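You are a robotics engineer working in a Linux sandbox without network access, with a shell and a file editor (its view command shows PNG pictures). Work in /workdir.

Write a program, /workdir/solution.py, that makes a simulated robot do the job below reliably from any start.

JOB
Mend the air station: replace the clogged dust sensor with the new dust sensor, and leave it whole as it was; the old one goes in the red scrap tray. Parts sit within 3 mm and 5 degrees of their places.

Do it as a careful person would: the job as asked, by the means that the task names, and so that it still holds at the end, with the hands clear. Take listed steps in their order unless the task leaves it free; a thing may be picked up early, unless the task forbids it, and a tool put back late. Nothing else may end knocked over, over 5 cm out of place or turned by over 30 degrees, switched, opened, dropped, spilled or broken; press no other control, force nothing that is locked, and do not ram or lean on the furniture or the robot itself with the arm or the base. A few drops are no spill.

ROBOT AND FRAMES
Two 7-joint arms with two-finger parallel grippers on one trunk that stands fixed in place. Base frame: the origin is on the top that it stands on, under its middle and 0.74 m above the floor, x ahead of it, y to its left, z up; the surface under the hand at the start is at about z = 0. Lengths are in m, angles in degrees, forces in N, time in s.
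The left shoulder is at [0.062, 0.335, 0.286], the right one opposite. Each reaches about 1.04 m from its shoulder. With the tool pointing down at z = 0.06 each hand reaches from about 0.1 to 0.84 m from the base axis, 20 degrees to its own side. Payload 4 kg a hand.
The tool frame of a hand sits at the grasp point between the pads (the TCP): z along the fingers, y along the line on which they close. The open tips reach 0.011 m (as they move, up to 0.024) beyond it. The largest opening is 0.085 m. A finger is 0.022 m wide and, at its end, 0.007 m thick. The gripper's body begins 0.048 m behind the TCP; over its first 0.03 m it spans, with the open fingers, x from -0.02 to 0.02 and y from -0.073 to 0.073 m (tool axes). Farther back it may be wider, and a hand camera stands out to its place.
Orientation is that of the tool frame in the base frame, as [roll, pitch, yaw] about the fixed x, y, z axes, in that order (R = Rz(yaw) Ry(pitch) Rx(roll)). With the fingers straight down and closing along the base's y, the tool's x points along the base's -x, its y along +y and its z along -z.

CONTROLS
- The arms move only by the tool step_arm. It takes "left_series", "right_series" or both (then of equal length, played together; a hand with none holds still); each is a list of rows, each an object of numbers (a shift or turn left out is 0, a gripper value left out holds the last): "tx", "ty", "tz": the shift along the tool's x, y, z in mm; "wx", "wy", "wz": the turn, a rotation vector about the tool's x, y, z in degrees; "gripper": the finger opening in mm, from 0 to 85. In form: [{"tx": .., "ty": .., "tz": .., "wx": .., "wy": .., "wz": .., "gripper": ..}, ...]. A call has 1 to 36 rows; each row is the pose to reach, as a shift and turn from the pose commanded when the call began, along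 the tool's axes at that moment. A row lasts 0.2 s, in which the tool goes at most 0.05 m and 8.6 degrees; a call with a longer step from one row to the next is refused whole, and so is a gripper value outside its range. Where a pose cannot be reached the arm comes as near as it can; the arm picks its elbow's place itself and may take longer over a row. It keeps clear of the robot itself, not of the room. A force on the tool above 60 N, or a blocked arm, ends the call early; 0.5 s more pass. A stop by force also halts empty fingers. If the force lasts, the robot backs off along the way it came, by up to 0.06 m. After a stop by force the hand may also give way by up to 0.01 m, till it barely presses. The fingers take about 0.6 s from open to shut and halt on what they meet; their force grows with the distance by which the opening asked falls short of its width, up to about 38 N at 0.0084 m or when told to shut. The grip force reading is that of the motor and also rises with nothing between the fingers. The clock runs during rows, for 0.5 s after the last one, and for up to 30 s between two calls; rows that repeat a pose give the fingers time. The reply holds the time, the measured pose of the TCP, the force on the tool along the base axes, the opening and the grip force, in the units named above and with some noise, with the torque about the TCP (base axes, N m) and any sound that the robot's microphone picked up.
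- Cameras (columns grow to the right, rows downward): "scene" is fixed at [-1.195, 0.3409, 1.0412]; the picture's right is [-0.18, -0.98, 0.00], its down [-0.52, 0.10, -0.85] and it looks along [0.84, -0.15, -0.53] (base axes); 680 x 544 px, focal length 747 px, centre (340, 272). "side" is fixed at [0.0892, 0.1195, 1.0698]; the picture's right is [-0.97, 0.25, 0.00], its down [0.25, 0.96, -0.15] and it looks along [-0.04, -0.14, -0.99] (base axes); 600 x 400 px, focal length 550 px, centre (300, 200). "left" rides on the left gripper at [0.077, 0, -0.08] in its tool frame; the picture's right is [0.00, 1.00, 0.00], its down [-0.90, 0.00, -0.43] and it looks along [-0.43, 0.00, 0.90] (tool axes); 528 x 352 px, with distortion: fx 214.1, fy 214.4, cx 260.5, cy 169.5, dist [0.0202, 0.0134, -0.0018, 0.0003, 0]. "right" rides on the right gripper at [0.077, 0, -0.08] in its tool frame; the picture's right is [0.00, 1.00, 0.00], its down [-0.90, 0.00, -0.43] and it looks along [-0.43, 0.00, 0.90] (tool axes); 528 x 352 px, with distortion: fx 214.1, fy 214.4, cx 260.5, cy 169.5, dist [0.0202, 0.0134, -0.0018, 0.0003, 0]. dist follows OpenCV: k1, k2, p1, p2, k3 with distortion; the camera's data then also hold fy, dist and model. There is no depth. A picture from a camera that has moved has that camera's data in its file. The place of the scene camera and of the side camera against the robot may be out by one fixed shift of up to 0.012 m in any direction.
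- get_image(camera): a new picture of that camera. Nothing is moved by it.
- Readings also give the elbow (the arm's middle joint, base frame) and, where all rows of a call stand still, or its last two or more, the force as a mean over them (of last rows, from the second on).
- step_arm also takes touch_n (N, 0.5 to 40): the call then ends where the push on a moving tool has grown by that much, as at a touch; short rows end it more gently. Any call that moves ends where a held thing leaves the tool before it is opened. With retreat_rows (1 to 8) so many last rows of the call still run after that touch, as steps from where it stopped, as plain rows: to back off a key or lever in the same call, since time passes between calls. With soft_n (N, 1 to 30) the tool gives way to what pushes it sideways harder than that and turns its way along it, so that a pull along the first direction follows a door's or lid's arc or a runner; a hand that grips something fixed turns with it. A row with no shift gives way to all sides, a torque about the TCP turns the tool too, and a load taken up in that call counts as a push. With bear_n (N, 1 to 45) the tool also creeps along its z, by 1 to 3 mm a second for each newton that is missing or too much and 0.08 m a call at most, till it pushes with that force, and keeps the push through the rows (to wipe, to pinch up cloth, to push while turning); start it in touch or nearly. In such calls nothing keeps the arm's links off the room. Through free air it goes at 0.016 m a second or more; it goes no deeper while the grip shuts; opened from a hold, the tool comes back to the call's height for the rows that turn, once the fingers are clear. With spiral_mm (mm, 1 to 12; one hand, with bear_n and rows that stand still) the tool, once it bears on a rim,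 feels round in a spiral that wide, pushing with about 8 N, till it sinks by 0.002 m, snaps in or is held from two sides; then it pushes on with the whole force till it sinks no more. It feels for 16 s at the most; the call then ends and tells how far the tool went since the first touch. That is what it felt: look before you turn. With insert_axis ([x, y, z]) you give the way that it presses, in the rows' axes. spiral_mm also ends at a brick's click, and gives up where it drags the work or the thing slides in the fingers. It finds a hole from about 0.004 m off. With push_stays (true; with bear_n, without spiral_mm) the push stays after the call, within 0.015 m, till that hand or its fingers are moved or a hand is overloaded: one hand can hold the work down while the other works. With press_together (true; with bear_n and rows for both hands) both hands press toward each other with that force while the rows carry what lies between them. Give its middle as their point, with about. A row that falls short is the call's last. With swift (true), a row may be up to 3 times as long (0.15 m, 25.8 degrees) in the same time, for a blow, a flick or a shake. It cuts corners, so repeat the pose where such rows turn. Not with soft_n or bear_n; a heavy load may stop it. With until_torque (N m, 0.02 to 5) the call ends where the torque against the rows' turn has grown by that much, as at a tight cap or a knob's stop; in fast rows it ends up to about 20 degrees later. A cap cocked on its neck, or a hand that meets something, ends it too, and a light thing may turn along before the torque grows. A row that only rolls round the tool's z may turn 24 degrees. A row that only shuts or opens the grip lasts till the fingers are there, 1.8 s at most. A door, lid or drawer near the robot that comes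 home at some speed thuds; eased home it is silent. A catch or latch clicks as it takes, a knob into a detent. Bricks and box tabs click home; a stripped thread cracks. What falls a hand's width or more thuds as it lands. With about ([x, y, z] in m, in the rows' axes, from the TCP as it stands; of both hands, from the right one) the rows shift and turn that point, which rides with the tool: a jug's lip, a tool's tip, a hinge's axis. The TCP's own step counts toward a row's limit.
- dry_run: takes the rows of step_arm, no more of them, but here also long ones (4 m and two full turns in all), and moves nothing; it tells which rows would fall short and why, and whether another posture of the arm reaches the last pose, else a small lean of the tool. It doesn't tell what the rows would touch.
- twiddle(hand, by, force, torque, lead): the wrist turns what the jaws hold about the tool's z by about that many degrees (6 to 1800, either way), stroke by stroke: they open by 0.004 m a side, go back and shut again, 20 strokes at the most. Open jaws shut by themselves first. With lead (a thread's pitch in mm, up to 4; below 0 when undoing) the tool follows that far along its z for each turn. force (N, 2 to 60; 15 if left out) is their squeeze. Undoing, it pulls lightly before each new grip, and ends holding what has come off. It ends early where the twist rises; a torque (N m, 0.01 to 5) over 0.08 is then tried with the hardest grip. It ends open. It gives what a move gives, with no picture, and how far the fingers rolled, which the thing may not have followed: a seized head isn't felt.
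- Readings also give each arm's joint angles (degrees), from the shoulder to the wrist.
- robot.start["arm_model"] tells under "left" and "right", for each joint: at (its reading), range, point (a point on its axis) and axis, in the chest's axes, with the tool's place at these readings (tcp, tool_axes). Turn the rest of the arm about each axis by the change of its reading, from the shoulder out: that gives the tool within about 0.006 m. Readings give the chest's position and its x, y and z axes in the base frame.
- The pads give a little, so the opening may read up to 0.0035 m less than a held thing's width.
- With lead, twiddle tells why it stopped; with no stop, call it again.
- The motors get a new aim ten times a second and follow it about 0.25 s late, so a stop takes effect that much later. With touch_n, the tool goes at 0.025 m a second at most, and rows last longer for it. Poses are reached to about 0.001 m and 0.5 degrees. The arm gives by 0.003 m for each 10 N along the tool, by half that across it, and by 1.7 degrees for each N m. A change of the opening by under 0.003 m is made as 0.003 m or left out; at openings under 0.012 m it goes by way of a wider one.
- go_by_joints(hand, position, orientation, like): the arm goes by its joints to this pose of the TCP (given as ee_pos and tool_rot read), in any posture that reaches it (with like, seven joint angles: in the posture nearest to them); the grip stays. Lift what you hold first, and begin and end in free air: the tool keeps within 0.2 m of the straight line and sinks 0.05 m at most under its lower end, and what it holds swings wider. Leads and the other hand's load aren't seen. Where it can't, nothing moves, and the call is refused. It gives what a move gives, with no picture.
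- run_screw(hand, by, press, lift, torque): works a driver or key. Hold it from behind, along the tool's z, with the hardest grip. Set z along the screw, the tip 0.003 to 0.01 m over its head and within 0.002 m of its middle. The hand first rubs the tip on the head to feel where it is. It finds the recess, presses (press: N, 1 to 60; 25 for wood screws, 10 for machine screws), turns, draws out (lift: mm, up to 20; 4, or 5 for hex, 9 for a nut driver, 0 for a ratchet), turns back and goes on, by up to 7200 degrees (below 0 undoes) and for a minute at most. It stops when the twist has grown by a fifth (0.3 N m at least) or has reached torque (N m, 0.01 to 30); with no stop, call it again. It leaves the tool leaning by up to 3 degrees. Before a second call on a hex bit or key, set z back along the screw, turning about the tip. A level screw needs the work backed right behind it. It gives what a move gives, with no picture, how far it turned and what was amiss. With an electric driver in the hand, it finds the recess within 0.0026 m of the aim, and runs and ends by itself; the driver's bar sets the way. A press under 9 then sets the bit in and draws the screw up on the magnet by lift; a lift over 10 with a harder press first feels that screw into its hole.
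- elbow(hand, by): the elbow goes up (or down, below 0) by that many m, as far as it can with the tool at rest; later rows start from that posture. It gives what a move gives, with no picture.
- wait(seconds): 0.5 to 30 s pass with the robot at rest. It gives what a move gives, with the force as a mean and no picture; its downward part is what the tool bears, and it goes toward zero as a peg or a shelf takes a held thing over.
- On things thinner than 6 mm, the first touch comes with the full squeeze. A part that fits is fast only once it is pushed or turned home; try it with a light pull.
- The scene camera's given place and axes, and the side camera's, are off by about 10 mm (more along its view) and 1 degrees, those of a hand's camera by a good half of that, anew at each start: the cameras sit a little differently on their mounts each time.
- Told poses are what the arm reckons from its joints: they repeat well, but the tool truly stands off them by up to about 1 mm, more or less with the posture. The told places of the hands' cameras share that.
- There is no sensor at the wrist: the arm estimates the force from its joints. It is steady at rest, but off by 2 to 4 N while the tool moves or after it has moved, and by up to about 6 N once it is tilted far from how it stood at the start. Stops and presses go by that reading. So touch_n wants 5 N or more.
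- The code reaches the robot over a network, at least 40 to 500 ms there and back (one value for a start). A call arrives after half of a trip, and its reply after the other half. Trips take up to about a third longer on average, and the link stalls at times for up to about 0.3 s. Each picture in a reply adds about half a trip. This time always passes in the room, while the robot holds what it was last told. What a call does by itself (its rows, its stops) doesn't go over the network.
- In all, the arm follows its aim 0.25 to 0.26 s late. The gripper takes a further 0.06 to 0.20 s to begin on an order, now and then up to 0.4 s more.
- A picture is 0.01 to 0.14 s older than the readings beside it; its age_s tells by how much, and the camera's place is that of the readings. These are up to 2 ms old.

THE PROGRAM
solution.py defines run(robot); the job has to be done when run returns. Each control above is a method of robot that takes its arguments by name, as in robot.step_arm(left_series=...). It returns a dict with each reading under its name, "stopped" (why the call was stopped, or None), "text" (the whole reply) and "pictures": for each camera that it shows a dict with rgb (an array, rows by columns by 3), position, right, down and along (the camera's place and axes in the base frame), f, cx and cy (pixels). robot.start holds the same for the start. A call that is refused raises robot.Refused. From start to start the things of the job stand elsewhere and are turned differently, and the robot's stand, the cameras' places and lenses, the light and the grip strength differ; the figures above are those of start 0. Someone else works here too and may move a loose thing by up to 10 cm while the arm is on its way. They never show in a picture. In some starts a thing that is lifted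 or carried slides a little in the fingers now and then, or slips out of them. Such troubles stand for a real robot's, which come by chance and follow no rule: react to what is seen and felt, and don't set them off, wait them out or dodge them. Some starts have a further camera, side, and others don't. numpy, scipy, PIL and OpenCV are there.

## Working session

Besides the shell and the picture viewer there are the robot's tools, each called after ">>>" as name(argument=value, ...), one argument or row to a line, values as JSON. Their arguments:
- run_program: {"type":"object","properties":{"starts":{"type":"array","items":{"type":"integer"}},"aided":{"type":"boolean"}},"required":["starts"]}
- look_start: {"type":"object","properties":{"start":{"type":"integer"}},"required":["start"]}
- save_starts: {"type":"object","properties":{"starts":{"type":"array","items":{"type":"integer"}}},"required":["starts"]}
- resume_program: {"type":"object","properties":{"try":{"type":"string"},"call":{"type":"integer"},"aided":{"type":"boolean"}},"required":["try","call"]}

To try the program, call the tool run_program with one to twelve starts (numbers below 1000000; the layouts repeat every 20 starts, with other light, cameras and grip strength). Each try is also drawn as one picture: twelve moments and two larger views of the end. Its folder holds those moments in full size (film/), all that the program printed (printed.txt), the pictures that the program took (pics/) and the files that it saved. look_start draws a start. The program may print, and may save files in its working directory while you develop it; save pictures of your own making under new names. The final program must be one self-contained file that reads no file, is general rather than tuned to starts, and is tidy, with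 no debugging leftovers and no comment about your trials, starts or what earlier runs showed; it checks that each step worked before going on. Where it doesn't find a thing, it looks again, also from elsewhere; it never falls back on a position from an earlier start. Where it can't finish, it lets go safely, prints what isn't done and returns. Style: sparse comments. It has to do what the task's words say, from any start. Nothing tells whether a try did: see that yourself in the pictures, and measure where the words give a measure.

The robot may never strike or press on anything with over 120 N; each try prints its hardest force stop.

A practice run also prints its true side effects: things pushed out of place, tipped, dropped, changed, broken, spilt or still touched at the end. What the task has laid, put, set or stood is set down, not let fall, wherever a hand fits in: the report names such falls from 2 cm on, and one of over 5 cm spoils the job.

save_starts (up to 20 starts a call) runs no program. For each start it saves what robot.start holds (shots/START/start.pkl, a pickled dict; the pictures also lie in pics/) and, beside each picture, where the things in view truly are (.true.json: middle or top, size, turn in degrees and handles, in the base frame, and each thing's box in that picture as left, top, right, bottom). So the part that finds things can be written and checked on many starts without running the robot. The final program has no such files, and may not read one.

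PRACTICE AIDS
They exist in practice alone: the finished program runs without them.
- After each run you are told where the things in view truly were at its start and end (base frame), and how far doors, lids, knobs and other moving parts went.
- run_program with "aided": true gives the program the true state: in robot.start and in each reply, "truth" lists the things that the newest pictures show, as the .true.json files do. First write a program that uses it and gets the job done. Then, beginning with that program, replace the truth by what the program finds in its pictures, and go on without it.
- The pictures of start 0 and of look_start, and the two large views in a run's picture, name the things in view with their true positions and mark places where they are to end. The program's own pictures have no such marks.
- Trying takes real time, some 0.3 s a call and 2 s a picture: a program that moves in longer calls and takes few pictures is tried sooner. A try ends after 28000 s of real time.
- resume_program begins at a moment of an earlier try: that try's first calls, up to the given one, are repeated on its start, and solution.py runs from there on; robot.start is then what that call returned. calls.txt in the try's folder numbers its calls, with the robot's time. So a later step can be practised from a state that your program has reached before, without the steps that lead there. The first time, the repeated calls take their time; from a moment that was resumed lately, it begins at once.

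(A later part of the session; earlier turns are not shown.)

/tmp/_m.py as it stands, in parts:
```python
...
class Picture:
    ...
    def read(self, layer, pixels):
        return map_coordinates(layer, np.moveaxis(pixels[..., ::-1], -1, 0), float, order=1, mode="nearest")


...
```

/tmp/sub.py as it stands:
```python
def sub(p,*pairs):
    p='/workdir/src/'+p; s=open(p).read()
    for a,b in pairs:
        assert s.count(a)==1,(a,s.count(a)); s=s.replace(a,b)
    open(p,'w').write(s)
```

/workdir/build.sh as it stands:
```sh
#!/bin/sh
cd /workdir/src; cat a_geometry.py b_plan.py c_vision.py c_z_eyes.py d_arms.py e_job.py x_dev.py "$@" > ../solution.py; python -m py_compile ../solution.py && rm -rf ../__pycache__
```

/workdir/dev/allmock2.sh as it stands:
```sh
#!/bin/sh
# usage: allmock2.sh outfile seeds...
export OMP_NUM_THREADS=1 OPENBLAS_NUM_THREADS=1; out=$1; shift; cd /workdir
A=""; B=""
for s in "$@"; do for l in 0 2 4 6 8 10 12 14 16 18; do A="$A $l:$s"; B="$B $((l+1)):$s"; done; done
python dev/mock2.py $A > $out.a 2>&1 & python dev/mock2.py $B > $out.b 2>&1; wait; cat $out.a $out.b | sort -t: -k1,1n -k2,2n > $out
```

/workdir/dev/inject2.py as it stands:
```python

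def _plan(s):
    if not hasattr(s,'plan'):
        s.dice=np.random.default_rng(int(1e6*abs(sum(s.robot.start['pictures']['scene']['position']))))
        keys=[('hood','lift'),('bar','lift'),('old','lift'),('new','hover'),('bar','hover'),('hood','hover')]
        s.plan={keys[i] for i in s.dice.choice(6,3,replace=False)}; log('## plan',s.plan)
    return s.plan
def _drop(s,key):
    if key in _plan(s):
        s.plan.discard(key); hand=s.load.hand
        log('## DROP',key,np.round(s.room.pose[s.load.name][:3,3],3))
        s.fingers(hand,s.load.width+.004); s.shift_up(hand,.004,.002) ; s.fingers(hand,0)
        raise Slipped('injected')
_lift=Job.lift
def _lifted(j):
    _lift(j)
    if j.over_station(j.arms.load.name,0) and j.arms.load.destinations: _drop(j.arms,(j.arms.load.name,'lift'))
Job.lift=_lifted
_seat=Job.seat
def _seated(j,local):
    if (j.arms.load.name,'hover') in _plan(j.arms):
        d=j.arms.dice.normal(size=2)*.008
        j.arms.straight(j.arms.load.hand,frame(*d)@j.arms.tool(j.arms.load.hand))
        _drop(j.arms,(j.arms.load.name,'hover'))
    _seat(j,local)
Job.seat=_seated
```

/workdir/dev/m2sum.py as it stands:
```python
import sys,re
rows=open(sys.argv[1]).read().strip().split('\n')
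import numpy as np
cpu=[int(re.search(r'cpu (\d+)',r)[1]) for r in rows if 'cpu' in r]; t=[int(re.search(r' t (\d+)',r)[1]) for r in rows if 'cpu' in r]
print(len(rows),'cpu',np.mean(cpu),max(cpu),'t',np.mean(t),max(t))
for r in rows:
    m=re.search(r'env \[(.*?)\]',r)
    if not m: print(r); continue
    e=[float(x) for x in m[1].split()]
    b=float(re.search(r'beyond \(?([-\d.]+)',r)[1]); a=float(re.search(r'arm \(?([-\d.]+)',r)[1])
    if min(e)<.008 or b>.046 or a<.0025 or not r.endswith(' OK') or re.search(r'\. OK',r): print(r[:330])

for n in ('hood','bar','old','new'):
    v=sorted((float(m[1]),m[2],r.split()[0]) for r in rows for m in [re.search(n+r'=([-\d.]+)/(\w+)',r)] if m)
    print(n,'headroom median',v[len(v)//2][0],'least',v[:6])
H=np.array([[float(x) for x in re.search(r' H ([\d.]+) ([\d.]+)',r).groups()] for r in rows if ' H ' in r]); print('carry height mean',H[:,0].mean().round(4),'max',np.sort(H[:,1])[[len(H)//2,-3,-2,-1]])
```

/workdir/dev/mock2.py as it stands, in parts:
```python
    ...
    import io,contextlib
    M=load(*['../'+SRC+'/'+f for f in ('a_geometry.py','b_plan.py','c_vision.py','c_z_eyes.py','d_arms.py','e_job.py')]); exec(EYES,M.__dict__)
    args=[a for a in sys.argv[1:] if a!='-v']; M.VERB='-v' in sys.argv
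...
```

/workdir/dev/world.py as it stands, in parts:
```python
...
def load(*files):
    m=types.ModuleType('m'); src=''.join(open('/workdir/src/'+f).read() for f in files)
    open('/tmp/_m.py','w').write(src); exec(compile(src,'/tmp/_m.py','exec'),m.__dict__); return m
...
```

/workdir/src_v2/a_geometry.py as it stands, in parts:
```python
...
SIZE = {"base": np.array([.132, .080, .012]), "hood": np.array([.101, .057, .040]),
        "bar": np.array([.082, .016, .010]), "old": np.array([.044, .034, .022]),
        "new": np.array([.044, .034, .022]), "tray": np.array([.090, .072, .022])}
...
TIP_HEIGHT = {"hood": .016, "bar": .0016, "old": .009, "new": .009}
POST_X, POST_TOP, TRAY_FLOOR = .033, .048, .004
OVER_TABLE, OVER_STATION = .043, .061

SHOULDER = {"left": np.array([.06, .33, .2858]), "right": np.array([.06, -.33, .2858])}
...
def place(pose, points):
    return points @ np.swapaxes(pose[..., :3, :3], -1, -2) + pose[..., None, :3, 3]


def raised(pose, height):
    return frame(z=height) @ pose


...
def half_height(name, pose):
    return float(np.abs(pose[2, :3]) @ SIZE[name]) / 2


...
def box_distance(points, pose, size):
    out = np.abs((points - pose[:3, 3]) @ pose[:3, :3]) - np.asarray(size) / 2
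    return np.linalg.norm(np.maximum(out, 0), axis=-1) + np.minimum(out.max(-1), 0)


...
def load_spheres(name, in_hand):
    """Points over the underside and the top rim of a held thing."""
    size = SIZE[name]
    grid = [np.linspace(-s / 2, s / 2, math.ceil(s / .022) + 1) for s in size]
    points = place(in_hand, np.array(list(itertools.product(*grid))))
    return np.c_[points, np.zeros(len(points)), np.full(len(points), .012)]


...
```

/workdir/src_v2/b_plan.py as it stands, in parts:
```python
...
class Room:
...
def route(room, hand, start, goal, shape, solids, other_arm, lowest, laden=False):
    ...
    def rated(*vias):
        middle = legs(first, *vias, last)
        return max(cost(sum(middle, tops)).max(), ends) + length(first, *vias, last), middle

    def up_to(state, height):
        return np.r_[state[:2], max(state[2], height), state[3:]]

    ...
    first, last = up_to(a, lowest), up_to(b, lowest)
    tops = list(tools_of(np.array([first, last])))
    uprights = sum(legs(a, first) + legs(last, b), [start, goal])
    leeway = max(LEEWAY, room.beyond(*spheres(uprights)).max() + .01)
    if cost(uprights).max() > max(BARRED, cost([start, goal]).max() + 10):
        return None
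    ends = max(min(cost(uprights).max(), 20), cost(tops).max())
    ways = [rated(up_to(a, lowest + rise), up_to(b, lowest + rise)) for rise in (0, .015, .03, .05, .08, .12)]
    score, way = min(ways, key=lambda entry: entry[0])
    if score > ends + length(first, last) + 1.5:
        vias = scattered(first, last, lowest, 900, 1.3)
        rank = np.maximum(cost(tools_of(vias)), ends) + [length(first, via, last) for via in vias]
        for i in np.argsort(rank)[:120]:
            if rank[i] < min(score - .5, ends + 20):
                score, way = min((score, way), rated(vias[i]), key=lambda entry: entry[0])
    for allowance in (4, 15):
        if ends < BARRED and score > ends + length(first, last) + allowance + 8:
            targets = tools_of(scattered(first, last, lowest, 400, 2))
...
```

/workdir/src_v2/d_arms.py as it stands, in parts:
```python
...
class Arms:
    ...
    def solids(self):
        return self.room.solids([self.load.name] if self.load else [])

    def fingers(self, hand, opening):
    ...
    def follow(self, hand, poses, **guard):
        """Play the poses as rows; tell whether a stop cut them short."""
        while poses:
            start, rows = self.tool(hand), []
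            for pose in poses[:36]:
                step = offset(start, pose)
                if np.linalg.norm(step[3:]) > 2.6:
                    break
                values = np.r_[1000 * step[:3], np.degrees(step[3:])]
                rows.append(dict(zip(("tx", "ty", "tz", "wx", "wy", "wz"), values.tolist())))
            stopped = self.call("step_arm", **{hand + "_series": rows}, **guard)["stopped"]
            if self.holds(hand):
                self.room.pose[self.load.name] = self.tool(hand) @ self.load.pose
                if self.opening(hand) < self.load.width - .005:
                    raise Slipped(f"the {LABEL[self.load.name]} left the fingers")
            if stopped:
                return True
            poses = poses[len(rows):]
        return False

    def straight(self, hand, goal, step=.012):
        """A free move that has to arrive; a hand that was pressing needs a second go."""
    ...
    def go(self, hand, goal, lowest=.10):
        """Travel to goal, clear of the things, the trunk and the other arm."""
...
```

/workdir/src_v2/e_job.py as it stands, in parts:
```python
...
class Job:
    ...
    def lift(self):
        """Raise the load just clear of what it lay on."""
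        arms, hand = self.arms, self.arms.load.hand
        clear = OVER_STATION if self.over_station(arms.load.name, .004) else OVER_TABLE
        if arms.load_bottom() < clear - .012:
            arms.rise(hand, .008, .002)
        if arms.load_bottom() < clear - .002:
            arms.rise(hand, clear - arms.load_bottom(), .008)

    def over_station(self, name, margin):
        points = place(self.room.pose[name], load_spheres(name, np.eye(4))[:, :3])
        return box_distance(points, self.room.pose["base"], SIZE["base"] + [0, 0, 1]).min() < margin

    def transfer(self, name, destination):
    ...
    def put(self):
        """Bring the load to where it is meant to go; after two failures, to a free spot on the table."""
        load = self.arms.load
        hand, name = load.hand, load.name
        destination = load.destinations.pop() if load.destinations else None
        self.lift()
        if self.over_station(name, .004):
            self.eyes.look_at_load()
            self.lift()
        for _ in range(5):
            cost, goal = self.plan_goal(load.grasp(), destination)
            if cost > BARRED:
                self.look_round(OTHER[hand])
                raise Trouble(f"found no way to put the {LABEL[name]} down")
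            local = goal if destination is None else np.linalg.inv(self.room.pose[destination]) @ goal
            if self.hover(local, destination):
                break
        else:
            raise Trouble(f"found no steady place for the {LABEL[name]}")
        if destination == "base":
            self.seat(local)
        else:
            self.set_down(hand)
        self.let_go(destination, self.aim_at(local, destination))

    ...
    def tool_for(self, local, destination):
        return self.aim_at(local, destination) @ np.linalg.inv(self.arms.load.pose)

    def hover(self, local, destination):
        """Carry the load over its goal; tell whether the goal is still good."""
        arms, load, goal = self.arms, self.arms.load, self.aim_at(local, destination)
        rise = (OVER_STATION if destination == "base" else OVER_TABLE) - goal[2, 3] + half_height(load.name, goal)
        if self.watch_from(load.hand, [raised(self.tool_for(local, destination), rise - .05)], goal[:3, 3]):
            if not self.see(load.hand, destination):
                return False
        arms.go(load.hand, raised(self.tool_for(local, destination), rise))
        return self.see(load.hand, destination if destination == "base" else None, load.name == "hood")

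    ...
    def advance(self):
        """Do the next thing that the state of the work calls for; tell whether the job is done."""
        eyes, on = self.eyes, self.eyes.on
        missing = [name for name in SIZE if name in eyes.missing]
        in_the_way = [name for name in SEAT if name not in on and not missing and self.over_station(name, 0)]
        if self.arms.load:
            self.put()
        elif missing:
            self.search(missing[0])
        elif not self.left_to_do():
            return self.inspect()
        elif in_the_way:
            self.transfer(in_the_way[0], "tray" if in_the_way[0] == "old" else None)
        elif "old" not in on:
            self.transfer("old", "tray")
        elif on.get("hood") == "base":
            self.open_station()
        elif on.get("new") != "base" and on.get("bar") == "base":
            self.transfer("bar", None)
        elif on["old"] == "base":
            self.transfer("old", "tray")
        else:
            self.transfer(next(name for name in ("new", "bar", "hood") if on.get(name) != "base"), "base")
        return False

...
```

```bash
cd /workdir && python - <<'E'
exec(open('/tmp/sub.py').read())
sub('a_geometry.py',("""POST_X, POST_TOP, TRAY_FLOOR = .033, .048, .004
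OVER_TABLE, OVER_STATION = .043, .061
""","""POST_X, TRAY_FLOOR = .033, .004
OVER_TABLE, SLIDE = .043, .007
OVER_STATION = {"hood": .070, "bar": .062, "old": .064, "new": .064}
"""))
sub('d_arms.py',("""        return self.room.solids([self.load.name] if self.load else [])
""","""        \"\"\"What to keep clear of. A load may slide down in the fingers, so things then count as taller.\"\"\"
        if self.load is None:
            return self.room.solids()
        top = OVER_STATION[self.load.name] - .008
        posts = raised(self.room.pose["base"], (top - SIZE["base"][2]) / 2), np.array([.09, .04, top])
        return [(raised(pose, SLIDE), size) for pose, size in self.room.solids([self.load.name])] + [posts]
"""))
sub('b_plan.py',("""    score, way = min(ways, key=lambda entry: entry[0])
    if score > ends""","""    if laden:
        ways += [rated(up_to(first + share * (last - first), max(first[2], last[2]))) for share in (.2, .4, .6, .8)]
    score, way = min(ways, key=lambda entry: entry[0])
    if score > ends"""))
sub('e_job.py',("""        \"\"\"Raise the load just clear of what it lay on.\"\"\"
        arms, hand = self.arms, self.arms.load.hand
        clear = OVER_STATION if self.over_station(arms.load.name, .004) else OVER_TABLE
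""","""        \"\"\"Raise the load just clear of what it lay on or against.\"\"\"
        arms, hand, name = self.arms, self.arms.load.hand, self.arms.load.name
        hemmed_in = any(self.overlaps(name, other, .004) for other in ("base", "hood") if other != name)
        clear = OVER_STATION[name] if hemmed_in else OVER_TABLE
"""),
("""    def over_station(self, name, margin):
        points = place(self.room.pose[name], load_spheres(name, np.eye(4))[:, :3])
        return box_distance(points, self.room.pose["base"], SIZE["base"] + [0, 0, 1]).min() < margin
""","""    def overlaps(self, name, other, margin):
        \"\"\"Tell whether one thing comes within margin of another, seen from above.\"\"\"
        points, pose = place(self.room.pose[name], load_spheres(name, np.eye(4))[:, :3]), self.room.pose[other]
        points[:, 2] = pose[2, 3]
        return box_distance(points, pose, SIZE[other]).min() < margin
"""),
("""        if self.over_station(name, .004):""","""        if self.overlaps(name, "base", .004):"""),
("""not missing and self.over_station(name, 0)]""","""not missing and self.overlaps(name, "base", 0)]"""),
("""        rise = (OVER_STATION if destination == "base" else OVER_TABLE) - goal[2, 3] + half_height(load.name, goal)
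""","""        clear = OVER_STATION[load.name] if destination == "base" else OVER_TABLE
        rise = clear - goal[2, 3] + half_height(load.name, goal)
"""),
("""                return False
        arms.go(load.hand, raised(self.tool_for(local, destination), rise))""","""                return False
            self.lift()
        arms.go(load.hand, raised(self.tool_for(local, destination), rise))"""))
E
grep -n "POST_TOP\|over_station\|OVER_STATION" src/*.py dev/*.py; sh dev/allmock2.sh /tmp/o_v3 0 1 2; python dev/m2sum.py /tmp/o_v3 | cut -c1-260
```

```text
src/a_geometry.py:26:OVER_STATION = {"hood": .070, "bar": .062, "old": .064, "new": .064}
src/d_arms.py:83:        top = OVER_STATION[self.load.name] - .008
src/e_job.py:159:        clear = OVER_STATION[name] if hemmed_in else OVER_TABLE
src/e_job.py:247:        clear = OVER_STATION[load.name] if destination == "base" else OVER_TABLE
dev/inject2.py:17:    if j.over_station(j.arms.load.name,0) and j.arms.load.destinations: _drop(j.arms,(j.arms.load.name,'lift'))
60 cpu 13.883333333333333 19 t 272.03333333333336 332
1:0 cpu 13 t 279 env [0.024 0.135 0.1  ] beyond (0.061, 'left', 'overlook<survey') arm 0.019  HR bar=14.0/base hood=21.5/base new=14.6/base old=16.0/base H 0.059 0.070 OK
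1:1 cpu 14 t 319 env [0.024 0.12  0.1  ] beyond (0.061, 'left', 'overlook<survey') arm 0.019  HR bar=14.0/base hood=21.5/base new=14.1/base old=16.0/base H 0.058 0.070 OK
1:2 cpu 11 t 276 env [0.024 0.135 0.1  ] beyond (0.061, 'left', 'overlook<survey') arm 0.019  HR bar=14.0/base hood=21.5/base new=16.0/base old=16.0/base H 0.059 0.070 OK
11:0 cpu 12 t 238 env [0.046 0.1   0.181] beyond (0.053, 'right', 'overlook<survey') arm 0.016  HR bar=14.0/base hood=22.0/base new=16.0/base old=16.0/base H 0.059 0.070 OK
11:1 cpu 11 t 246 env [0.009 0.1   0.181] beyond (0.053, 'right', 'overlook<survey') arm 0.016 [('right', 'note<feel<reach<transfer', [0.34, 0.02, 0.03])] HR bar=14.0/base hood=21.9/bar new=16.0/base old=16.0/base H 0.059 0.070 OK
11:2 cpu 13 t 235 env [0.057 0.1   0.181] beyond (0.053, 'right', 'overlook<survey') arm 0.016  HR bar=14.0/base hood=22.0/base new=16.0/base old=16.0/base H 0.059 0.070 OK
12:0 cpu 11 t 254 env [0.021 0.133 0.13 ] beyond (0.056, 'left', 'overlook<survey') arm 0.009  HR bar=14.0/base hood=21.5/bar new=16.0/base old=21.0/tray H 0.059 0.070 OK
12:1 cpu 11 t 243 env [0.021 0.053 0.106] beyond (0.056, 'left', 'overlook<survey') arm 0.009  HR bar=14.0/base hood=22.0/base new=16.0/base old=21.0/tray H 0.059 0.070 OK
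12:2 cpu 14 t 256 env [0.021 0.053 0.076] beyond (0.056, 'left', 'overlook<survey') arm 0.009  HR bar=14.0/base hood=22.0/base new=16.0/base old=21.0/tray H 0.058 0.070 OK
14:0 cpu 15 t 244 env [0.054 0.208 0.137] beyond (0.053, 'right', 'overlook<survey') arm 0.019  HR bar=14.0/base hood=22.0/base new=16.0/base old=16.0/base H 0.059 0.070 OK
14:1 cpu 14 t 257 env [0.054 0.208 0.137] beyond (0.051, 'right', 'overlook<survey') arm 0.019  HR bar=14.0/base hood=22.0/base new=16.0/base old=16.0/base H 0.058 0.070 OK
14:2 cpu 15 t 245 env [0.054 0.208 0.137] beyond (0.053, 'right', 'overlook<survey') arm 0.019  HR bar=14.0/base hood=22.0/base new=16.0/base old=16.0/base H 0.059 0.070 OK
15:0 cpu 14 t 266 env [0.032 0.131 0.14 ] beyond (0.054, 'left', 'overlook<survey') arm 0.019  HR bar=14.0/base hood=22.0/base new=16.0/base old=16.0/base H 0.059 0.070 OK
15:1 cpu 14 t 328 env [0.032 0.102 0.13 ] beyond (0.054, 'left', 'overlook<survey') arm 0.019  HR bar=14.0/base hood=22.0/base new=16.0/base old=16.0/base H 0.059 0.070 OK
15:2 cpu 14 t 287 env [0.032 0.131 0.14 ] beyond (0.054, 'left', 'overlook<survey') arm 0.019  HR bar=14.0/base hood=22.0/base new=16.0/base old=16.0/base H 0.058 0.070 OK
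16:0 cpu 13 t 241 env [0.004 0.121 0.107] beyond 0.007 arm 0.016 [('left', 'note<feel<reach<transfer', [0.41, 0.05, 0.04])] HR bar=14.0/base hood=22.0/base new=16.0/base old=16.0/base H 0.056 0.070 OK
17:0 cpu 12 t 282 env [0.039 0.082 0.137] beyond (0.055, 'left', 'overlook<survey') arm 0.018  HR bar=14.0/base hood=22.0/base new=16.0/base old=21.0/tray H 0.059 0.070 OK
17:1 cpu 10 t 275 env [0.039 0.082 0.094] beyond (0.055, 'left', 'overlook<survey') arm 0.016  HR bar=14.0/base hood=22.0/base new=16.0/base old=21.0/tray H 0.058 0.070 OK
17:2 cpu 11 t 275 env [0.039 0.082 0.133] beyond (0.055, 'left', 'overlook<survey') arm 0.018  HR bar=14.0/base hood=22.0/base new=16.0/base old=21.0/tray H 0.058 0.070 OK
19:0 cpu 13 t 246 env [0.024 0.132 0.124] beyond (0.053, 'left', 'overlook<survey') arm (0.003, 'left', 'feel<open_station')  HR bar=14.0/base hood=22.0/base new=16.0/base old=21.0/tray H 0.057 0.070 OK
19:1 cpu 14 t 245 env [0.024 0.132 0.124] beyond (0.053, 'left', 'overlook<survey') arm (0.003, 'left', 'feel<open_station')  HR bar=14.0/base hood=22.0/base new=16.0/base old=21.0/tray H 0.057 0.070 OK
19:2 cpu 13 t 247 env [0.024 0.132 0.124] beyond (0.053, 'left', 'overlook<survey') arm (0.003, 'left', 'feel<open_station')  HR bar=14.0/base hood=22.0/base new=16.0/base old=21.0/tray H 0.057 0.070 OK
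hood headroom median 22.0 least [(19.4, 'bar', '6:0'), (19.5, 'base', '13:2'), (21.5, 'bar', '12:0'), (21.5, 'base', '1:0'), (21.5, 'base', '1:1'), (21.5, 'base', '1:2')]
bar headroom median 14.0 least [(14.0, 'base', '0:0'), (14.0, 'base', '0:1'), (14.0, 'base', '0:2'), (14.0, 'base', '10:0'), (14.0, 'base', '10:1'), (14.0, 'base', '10:2')]
old headroom median 16.0 least [(15.1, 'hood', '6:0'), (16.0, 'base', '0:0'), (16.0, 'base', '0:1'), (16.0, 'base', '0:2'), (16.0, 'base', '10:0'), (16.0, 'base', '10:1')]
new headroom median 16.0 least [(13.4, 'base', '0:0'), (14.1, 'base', '0:2'), (14.1, 'base', '1:1'), (14.6, 'base', '1:0'), (15.0, 'hood', '13:2'), (16.0, 'base', '0:1')]
carry height mean 0.0581 max [0.07 0.07 0.07 0.07]
```

```bash
cd /workdir && sed -i 's/j.over_station(j.arms.load.name,0)/j.overlaps(j.arms.load.name,"base",0)/' dev/inject2.py && sh dev/allmock2.sh /tmp/o_v3b 3 4 5; python dev/m2sum.py /tmp/o_v3b | grep -v "overlook<survey.*[0-9] OK$" | cut -c1-330; ./build.sh; md5sum solution.py
```

```text
60 cpu 14.4 76 t 271.75 319
5:3 cpu 76 t 278 env [0.05  0.074 0.013] beyond (0.04, 'right', 'overlook<survey') arm 0.016  HR bar=14.0/base hood=22.0/base new=16.0/base old=21.0/tray H 0.058 0.070 no free way for the left hand. OK
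6:4 cpu 11 t 249 env [-0.002  0.098  0.151] beyond 0.029 arm 0.016 [('left', 'note<feel<reach<transfer', [0.45, 0.02, 0.03])] HR bar=14.0/base hood=19.4/bar new=16.0/base old=15.1/hood H 0.058 0.070 OK
hood headroom median 22.0 least [(19.4, 'bar', '6:4'), (21.0, 'tray', '0:3'), (21.5, 'base', '1:4'), (21.5, 'base', '1:5'), (21.7, 'base', '16:4'), (21.7, 'base', '16:5')]
bar headroom median 14.0 least [(14.0, 'base', '0:3'), (14.0, 'base', '0:4'), (14.0, 'base', '0:5'), (14.0, 'base', '10:3'), (14.0, 'base', '10:4'), (14.0, 'base', '10:5')]
old headroom median 16.0 least [(15.1, 'hood', '6:4'), (16.0, 'base', '0:3'), (16.0, 'base', '0:4'), (16.0, 'base', '0:5'), (16.0, 'base', '10:3'), (16.0, 'base', '10:4')]
new headroom median 16.0 least [(13.4, 'hood', '13:3'), (14.3, 'base', '1:5'), (14.4, 'hood', '4:5'), (14.8, 'base', '19:5'), (15.2, 'base', '0:3'), (15.6, 'base', '0:4')]
carry height mean 0.058 max [0.07  0.07  0.071 0.071]
bfb6bbb2f8ed24d4e34ebddd359eec38  solution.py
```

```bash
cd /workdir && export OMP_NUM_THREADS=1 OPENBLAS_NUM_THREADS=1; (SRC=src_v2 python dev/mock2.py 5:3 6:4 | cut -c1-330) ; python dev/mock2.py -v 5:3 | cut -c1-200
```

```text
5:3 cpu 77 t 275 env [0.05  0.074 0.013] beyond (0.04, 'right', 'overlook<survey') arm 0.016  HR bar=11.8/base hood=11.6/base new=9.0/base old=21.0/tray H 0.053 0.061 no free way for the left hand. OK
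6:4 cpu 12 t 246 env [-0.002  0.098  0.151] beyond 0.029 arm 0.016 [('left', 'note<feel<reach<transfer', [0.45, 0.02, 0.03])] HR bar=10.4/base hood=8.5/base new=12.6/base old=11.0/base H 0.054 0.061 OK
open 3.2 left 0.068 [0.052 0.   ]
hold True -0.0 7
pull 0.003 0 0 False
set down hood -0.0
transfer bar None 1.7 ('left', np.float64(0.016), 8)
set down bar -0.0
transfer old tray 0.4 ('left', np.float64(0.034), 8)
Trouble: no free way for the left hand.
set down old 0.004
transfer new base 4.2 ('left', np.float64(0.034), 24)
seat new 0 0 [ 0. -0.  0.] [-0.  0. -0.] 0.0 7 True
transfer bar base 1.1 ('left', np.float64(0.016), 8)
seat bar 0 0 [ 0. -0.  0.] [ 0.  0. -0.] 0.0 7 True
transfer hood base 0.6 ('left', np.float64(0.057), 8)
seat hood 0 0 [ 0. -0.  0.] [ 0.  0. -0.] 0.0 7 True
push 0 True
The air station is mended.
5:3 cpu 80 t 278 env [0.05  0.074 0.013] beyond (0.04, 'right', 'overlook<survey') arm 0.016  HR bar=14.0/base hood=22.0/base new=16.0/base old=21.0/tray H 0.058 0.070 
```

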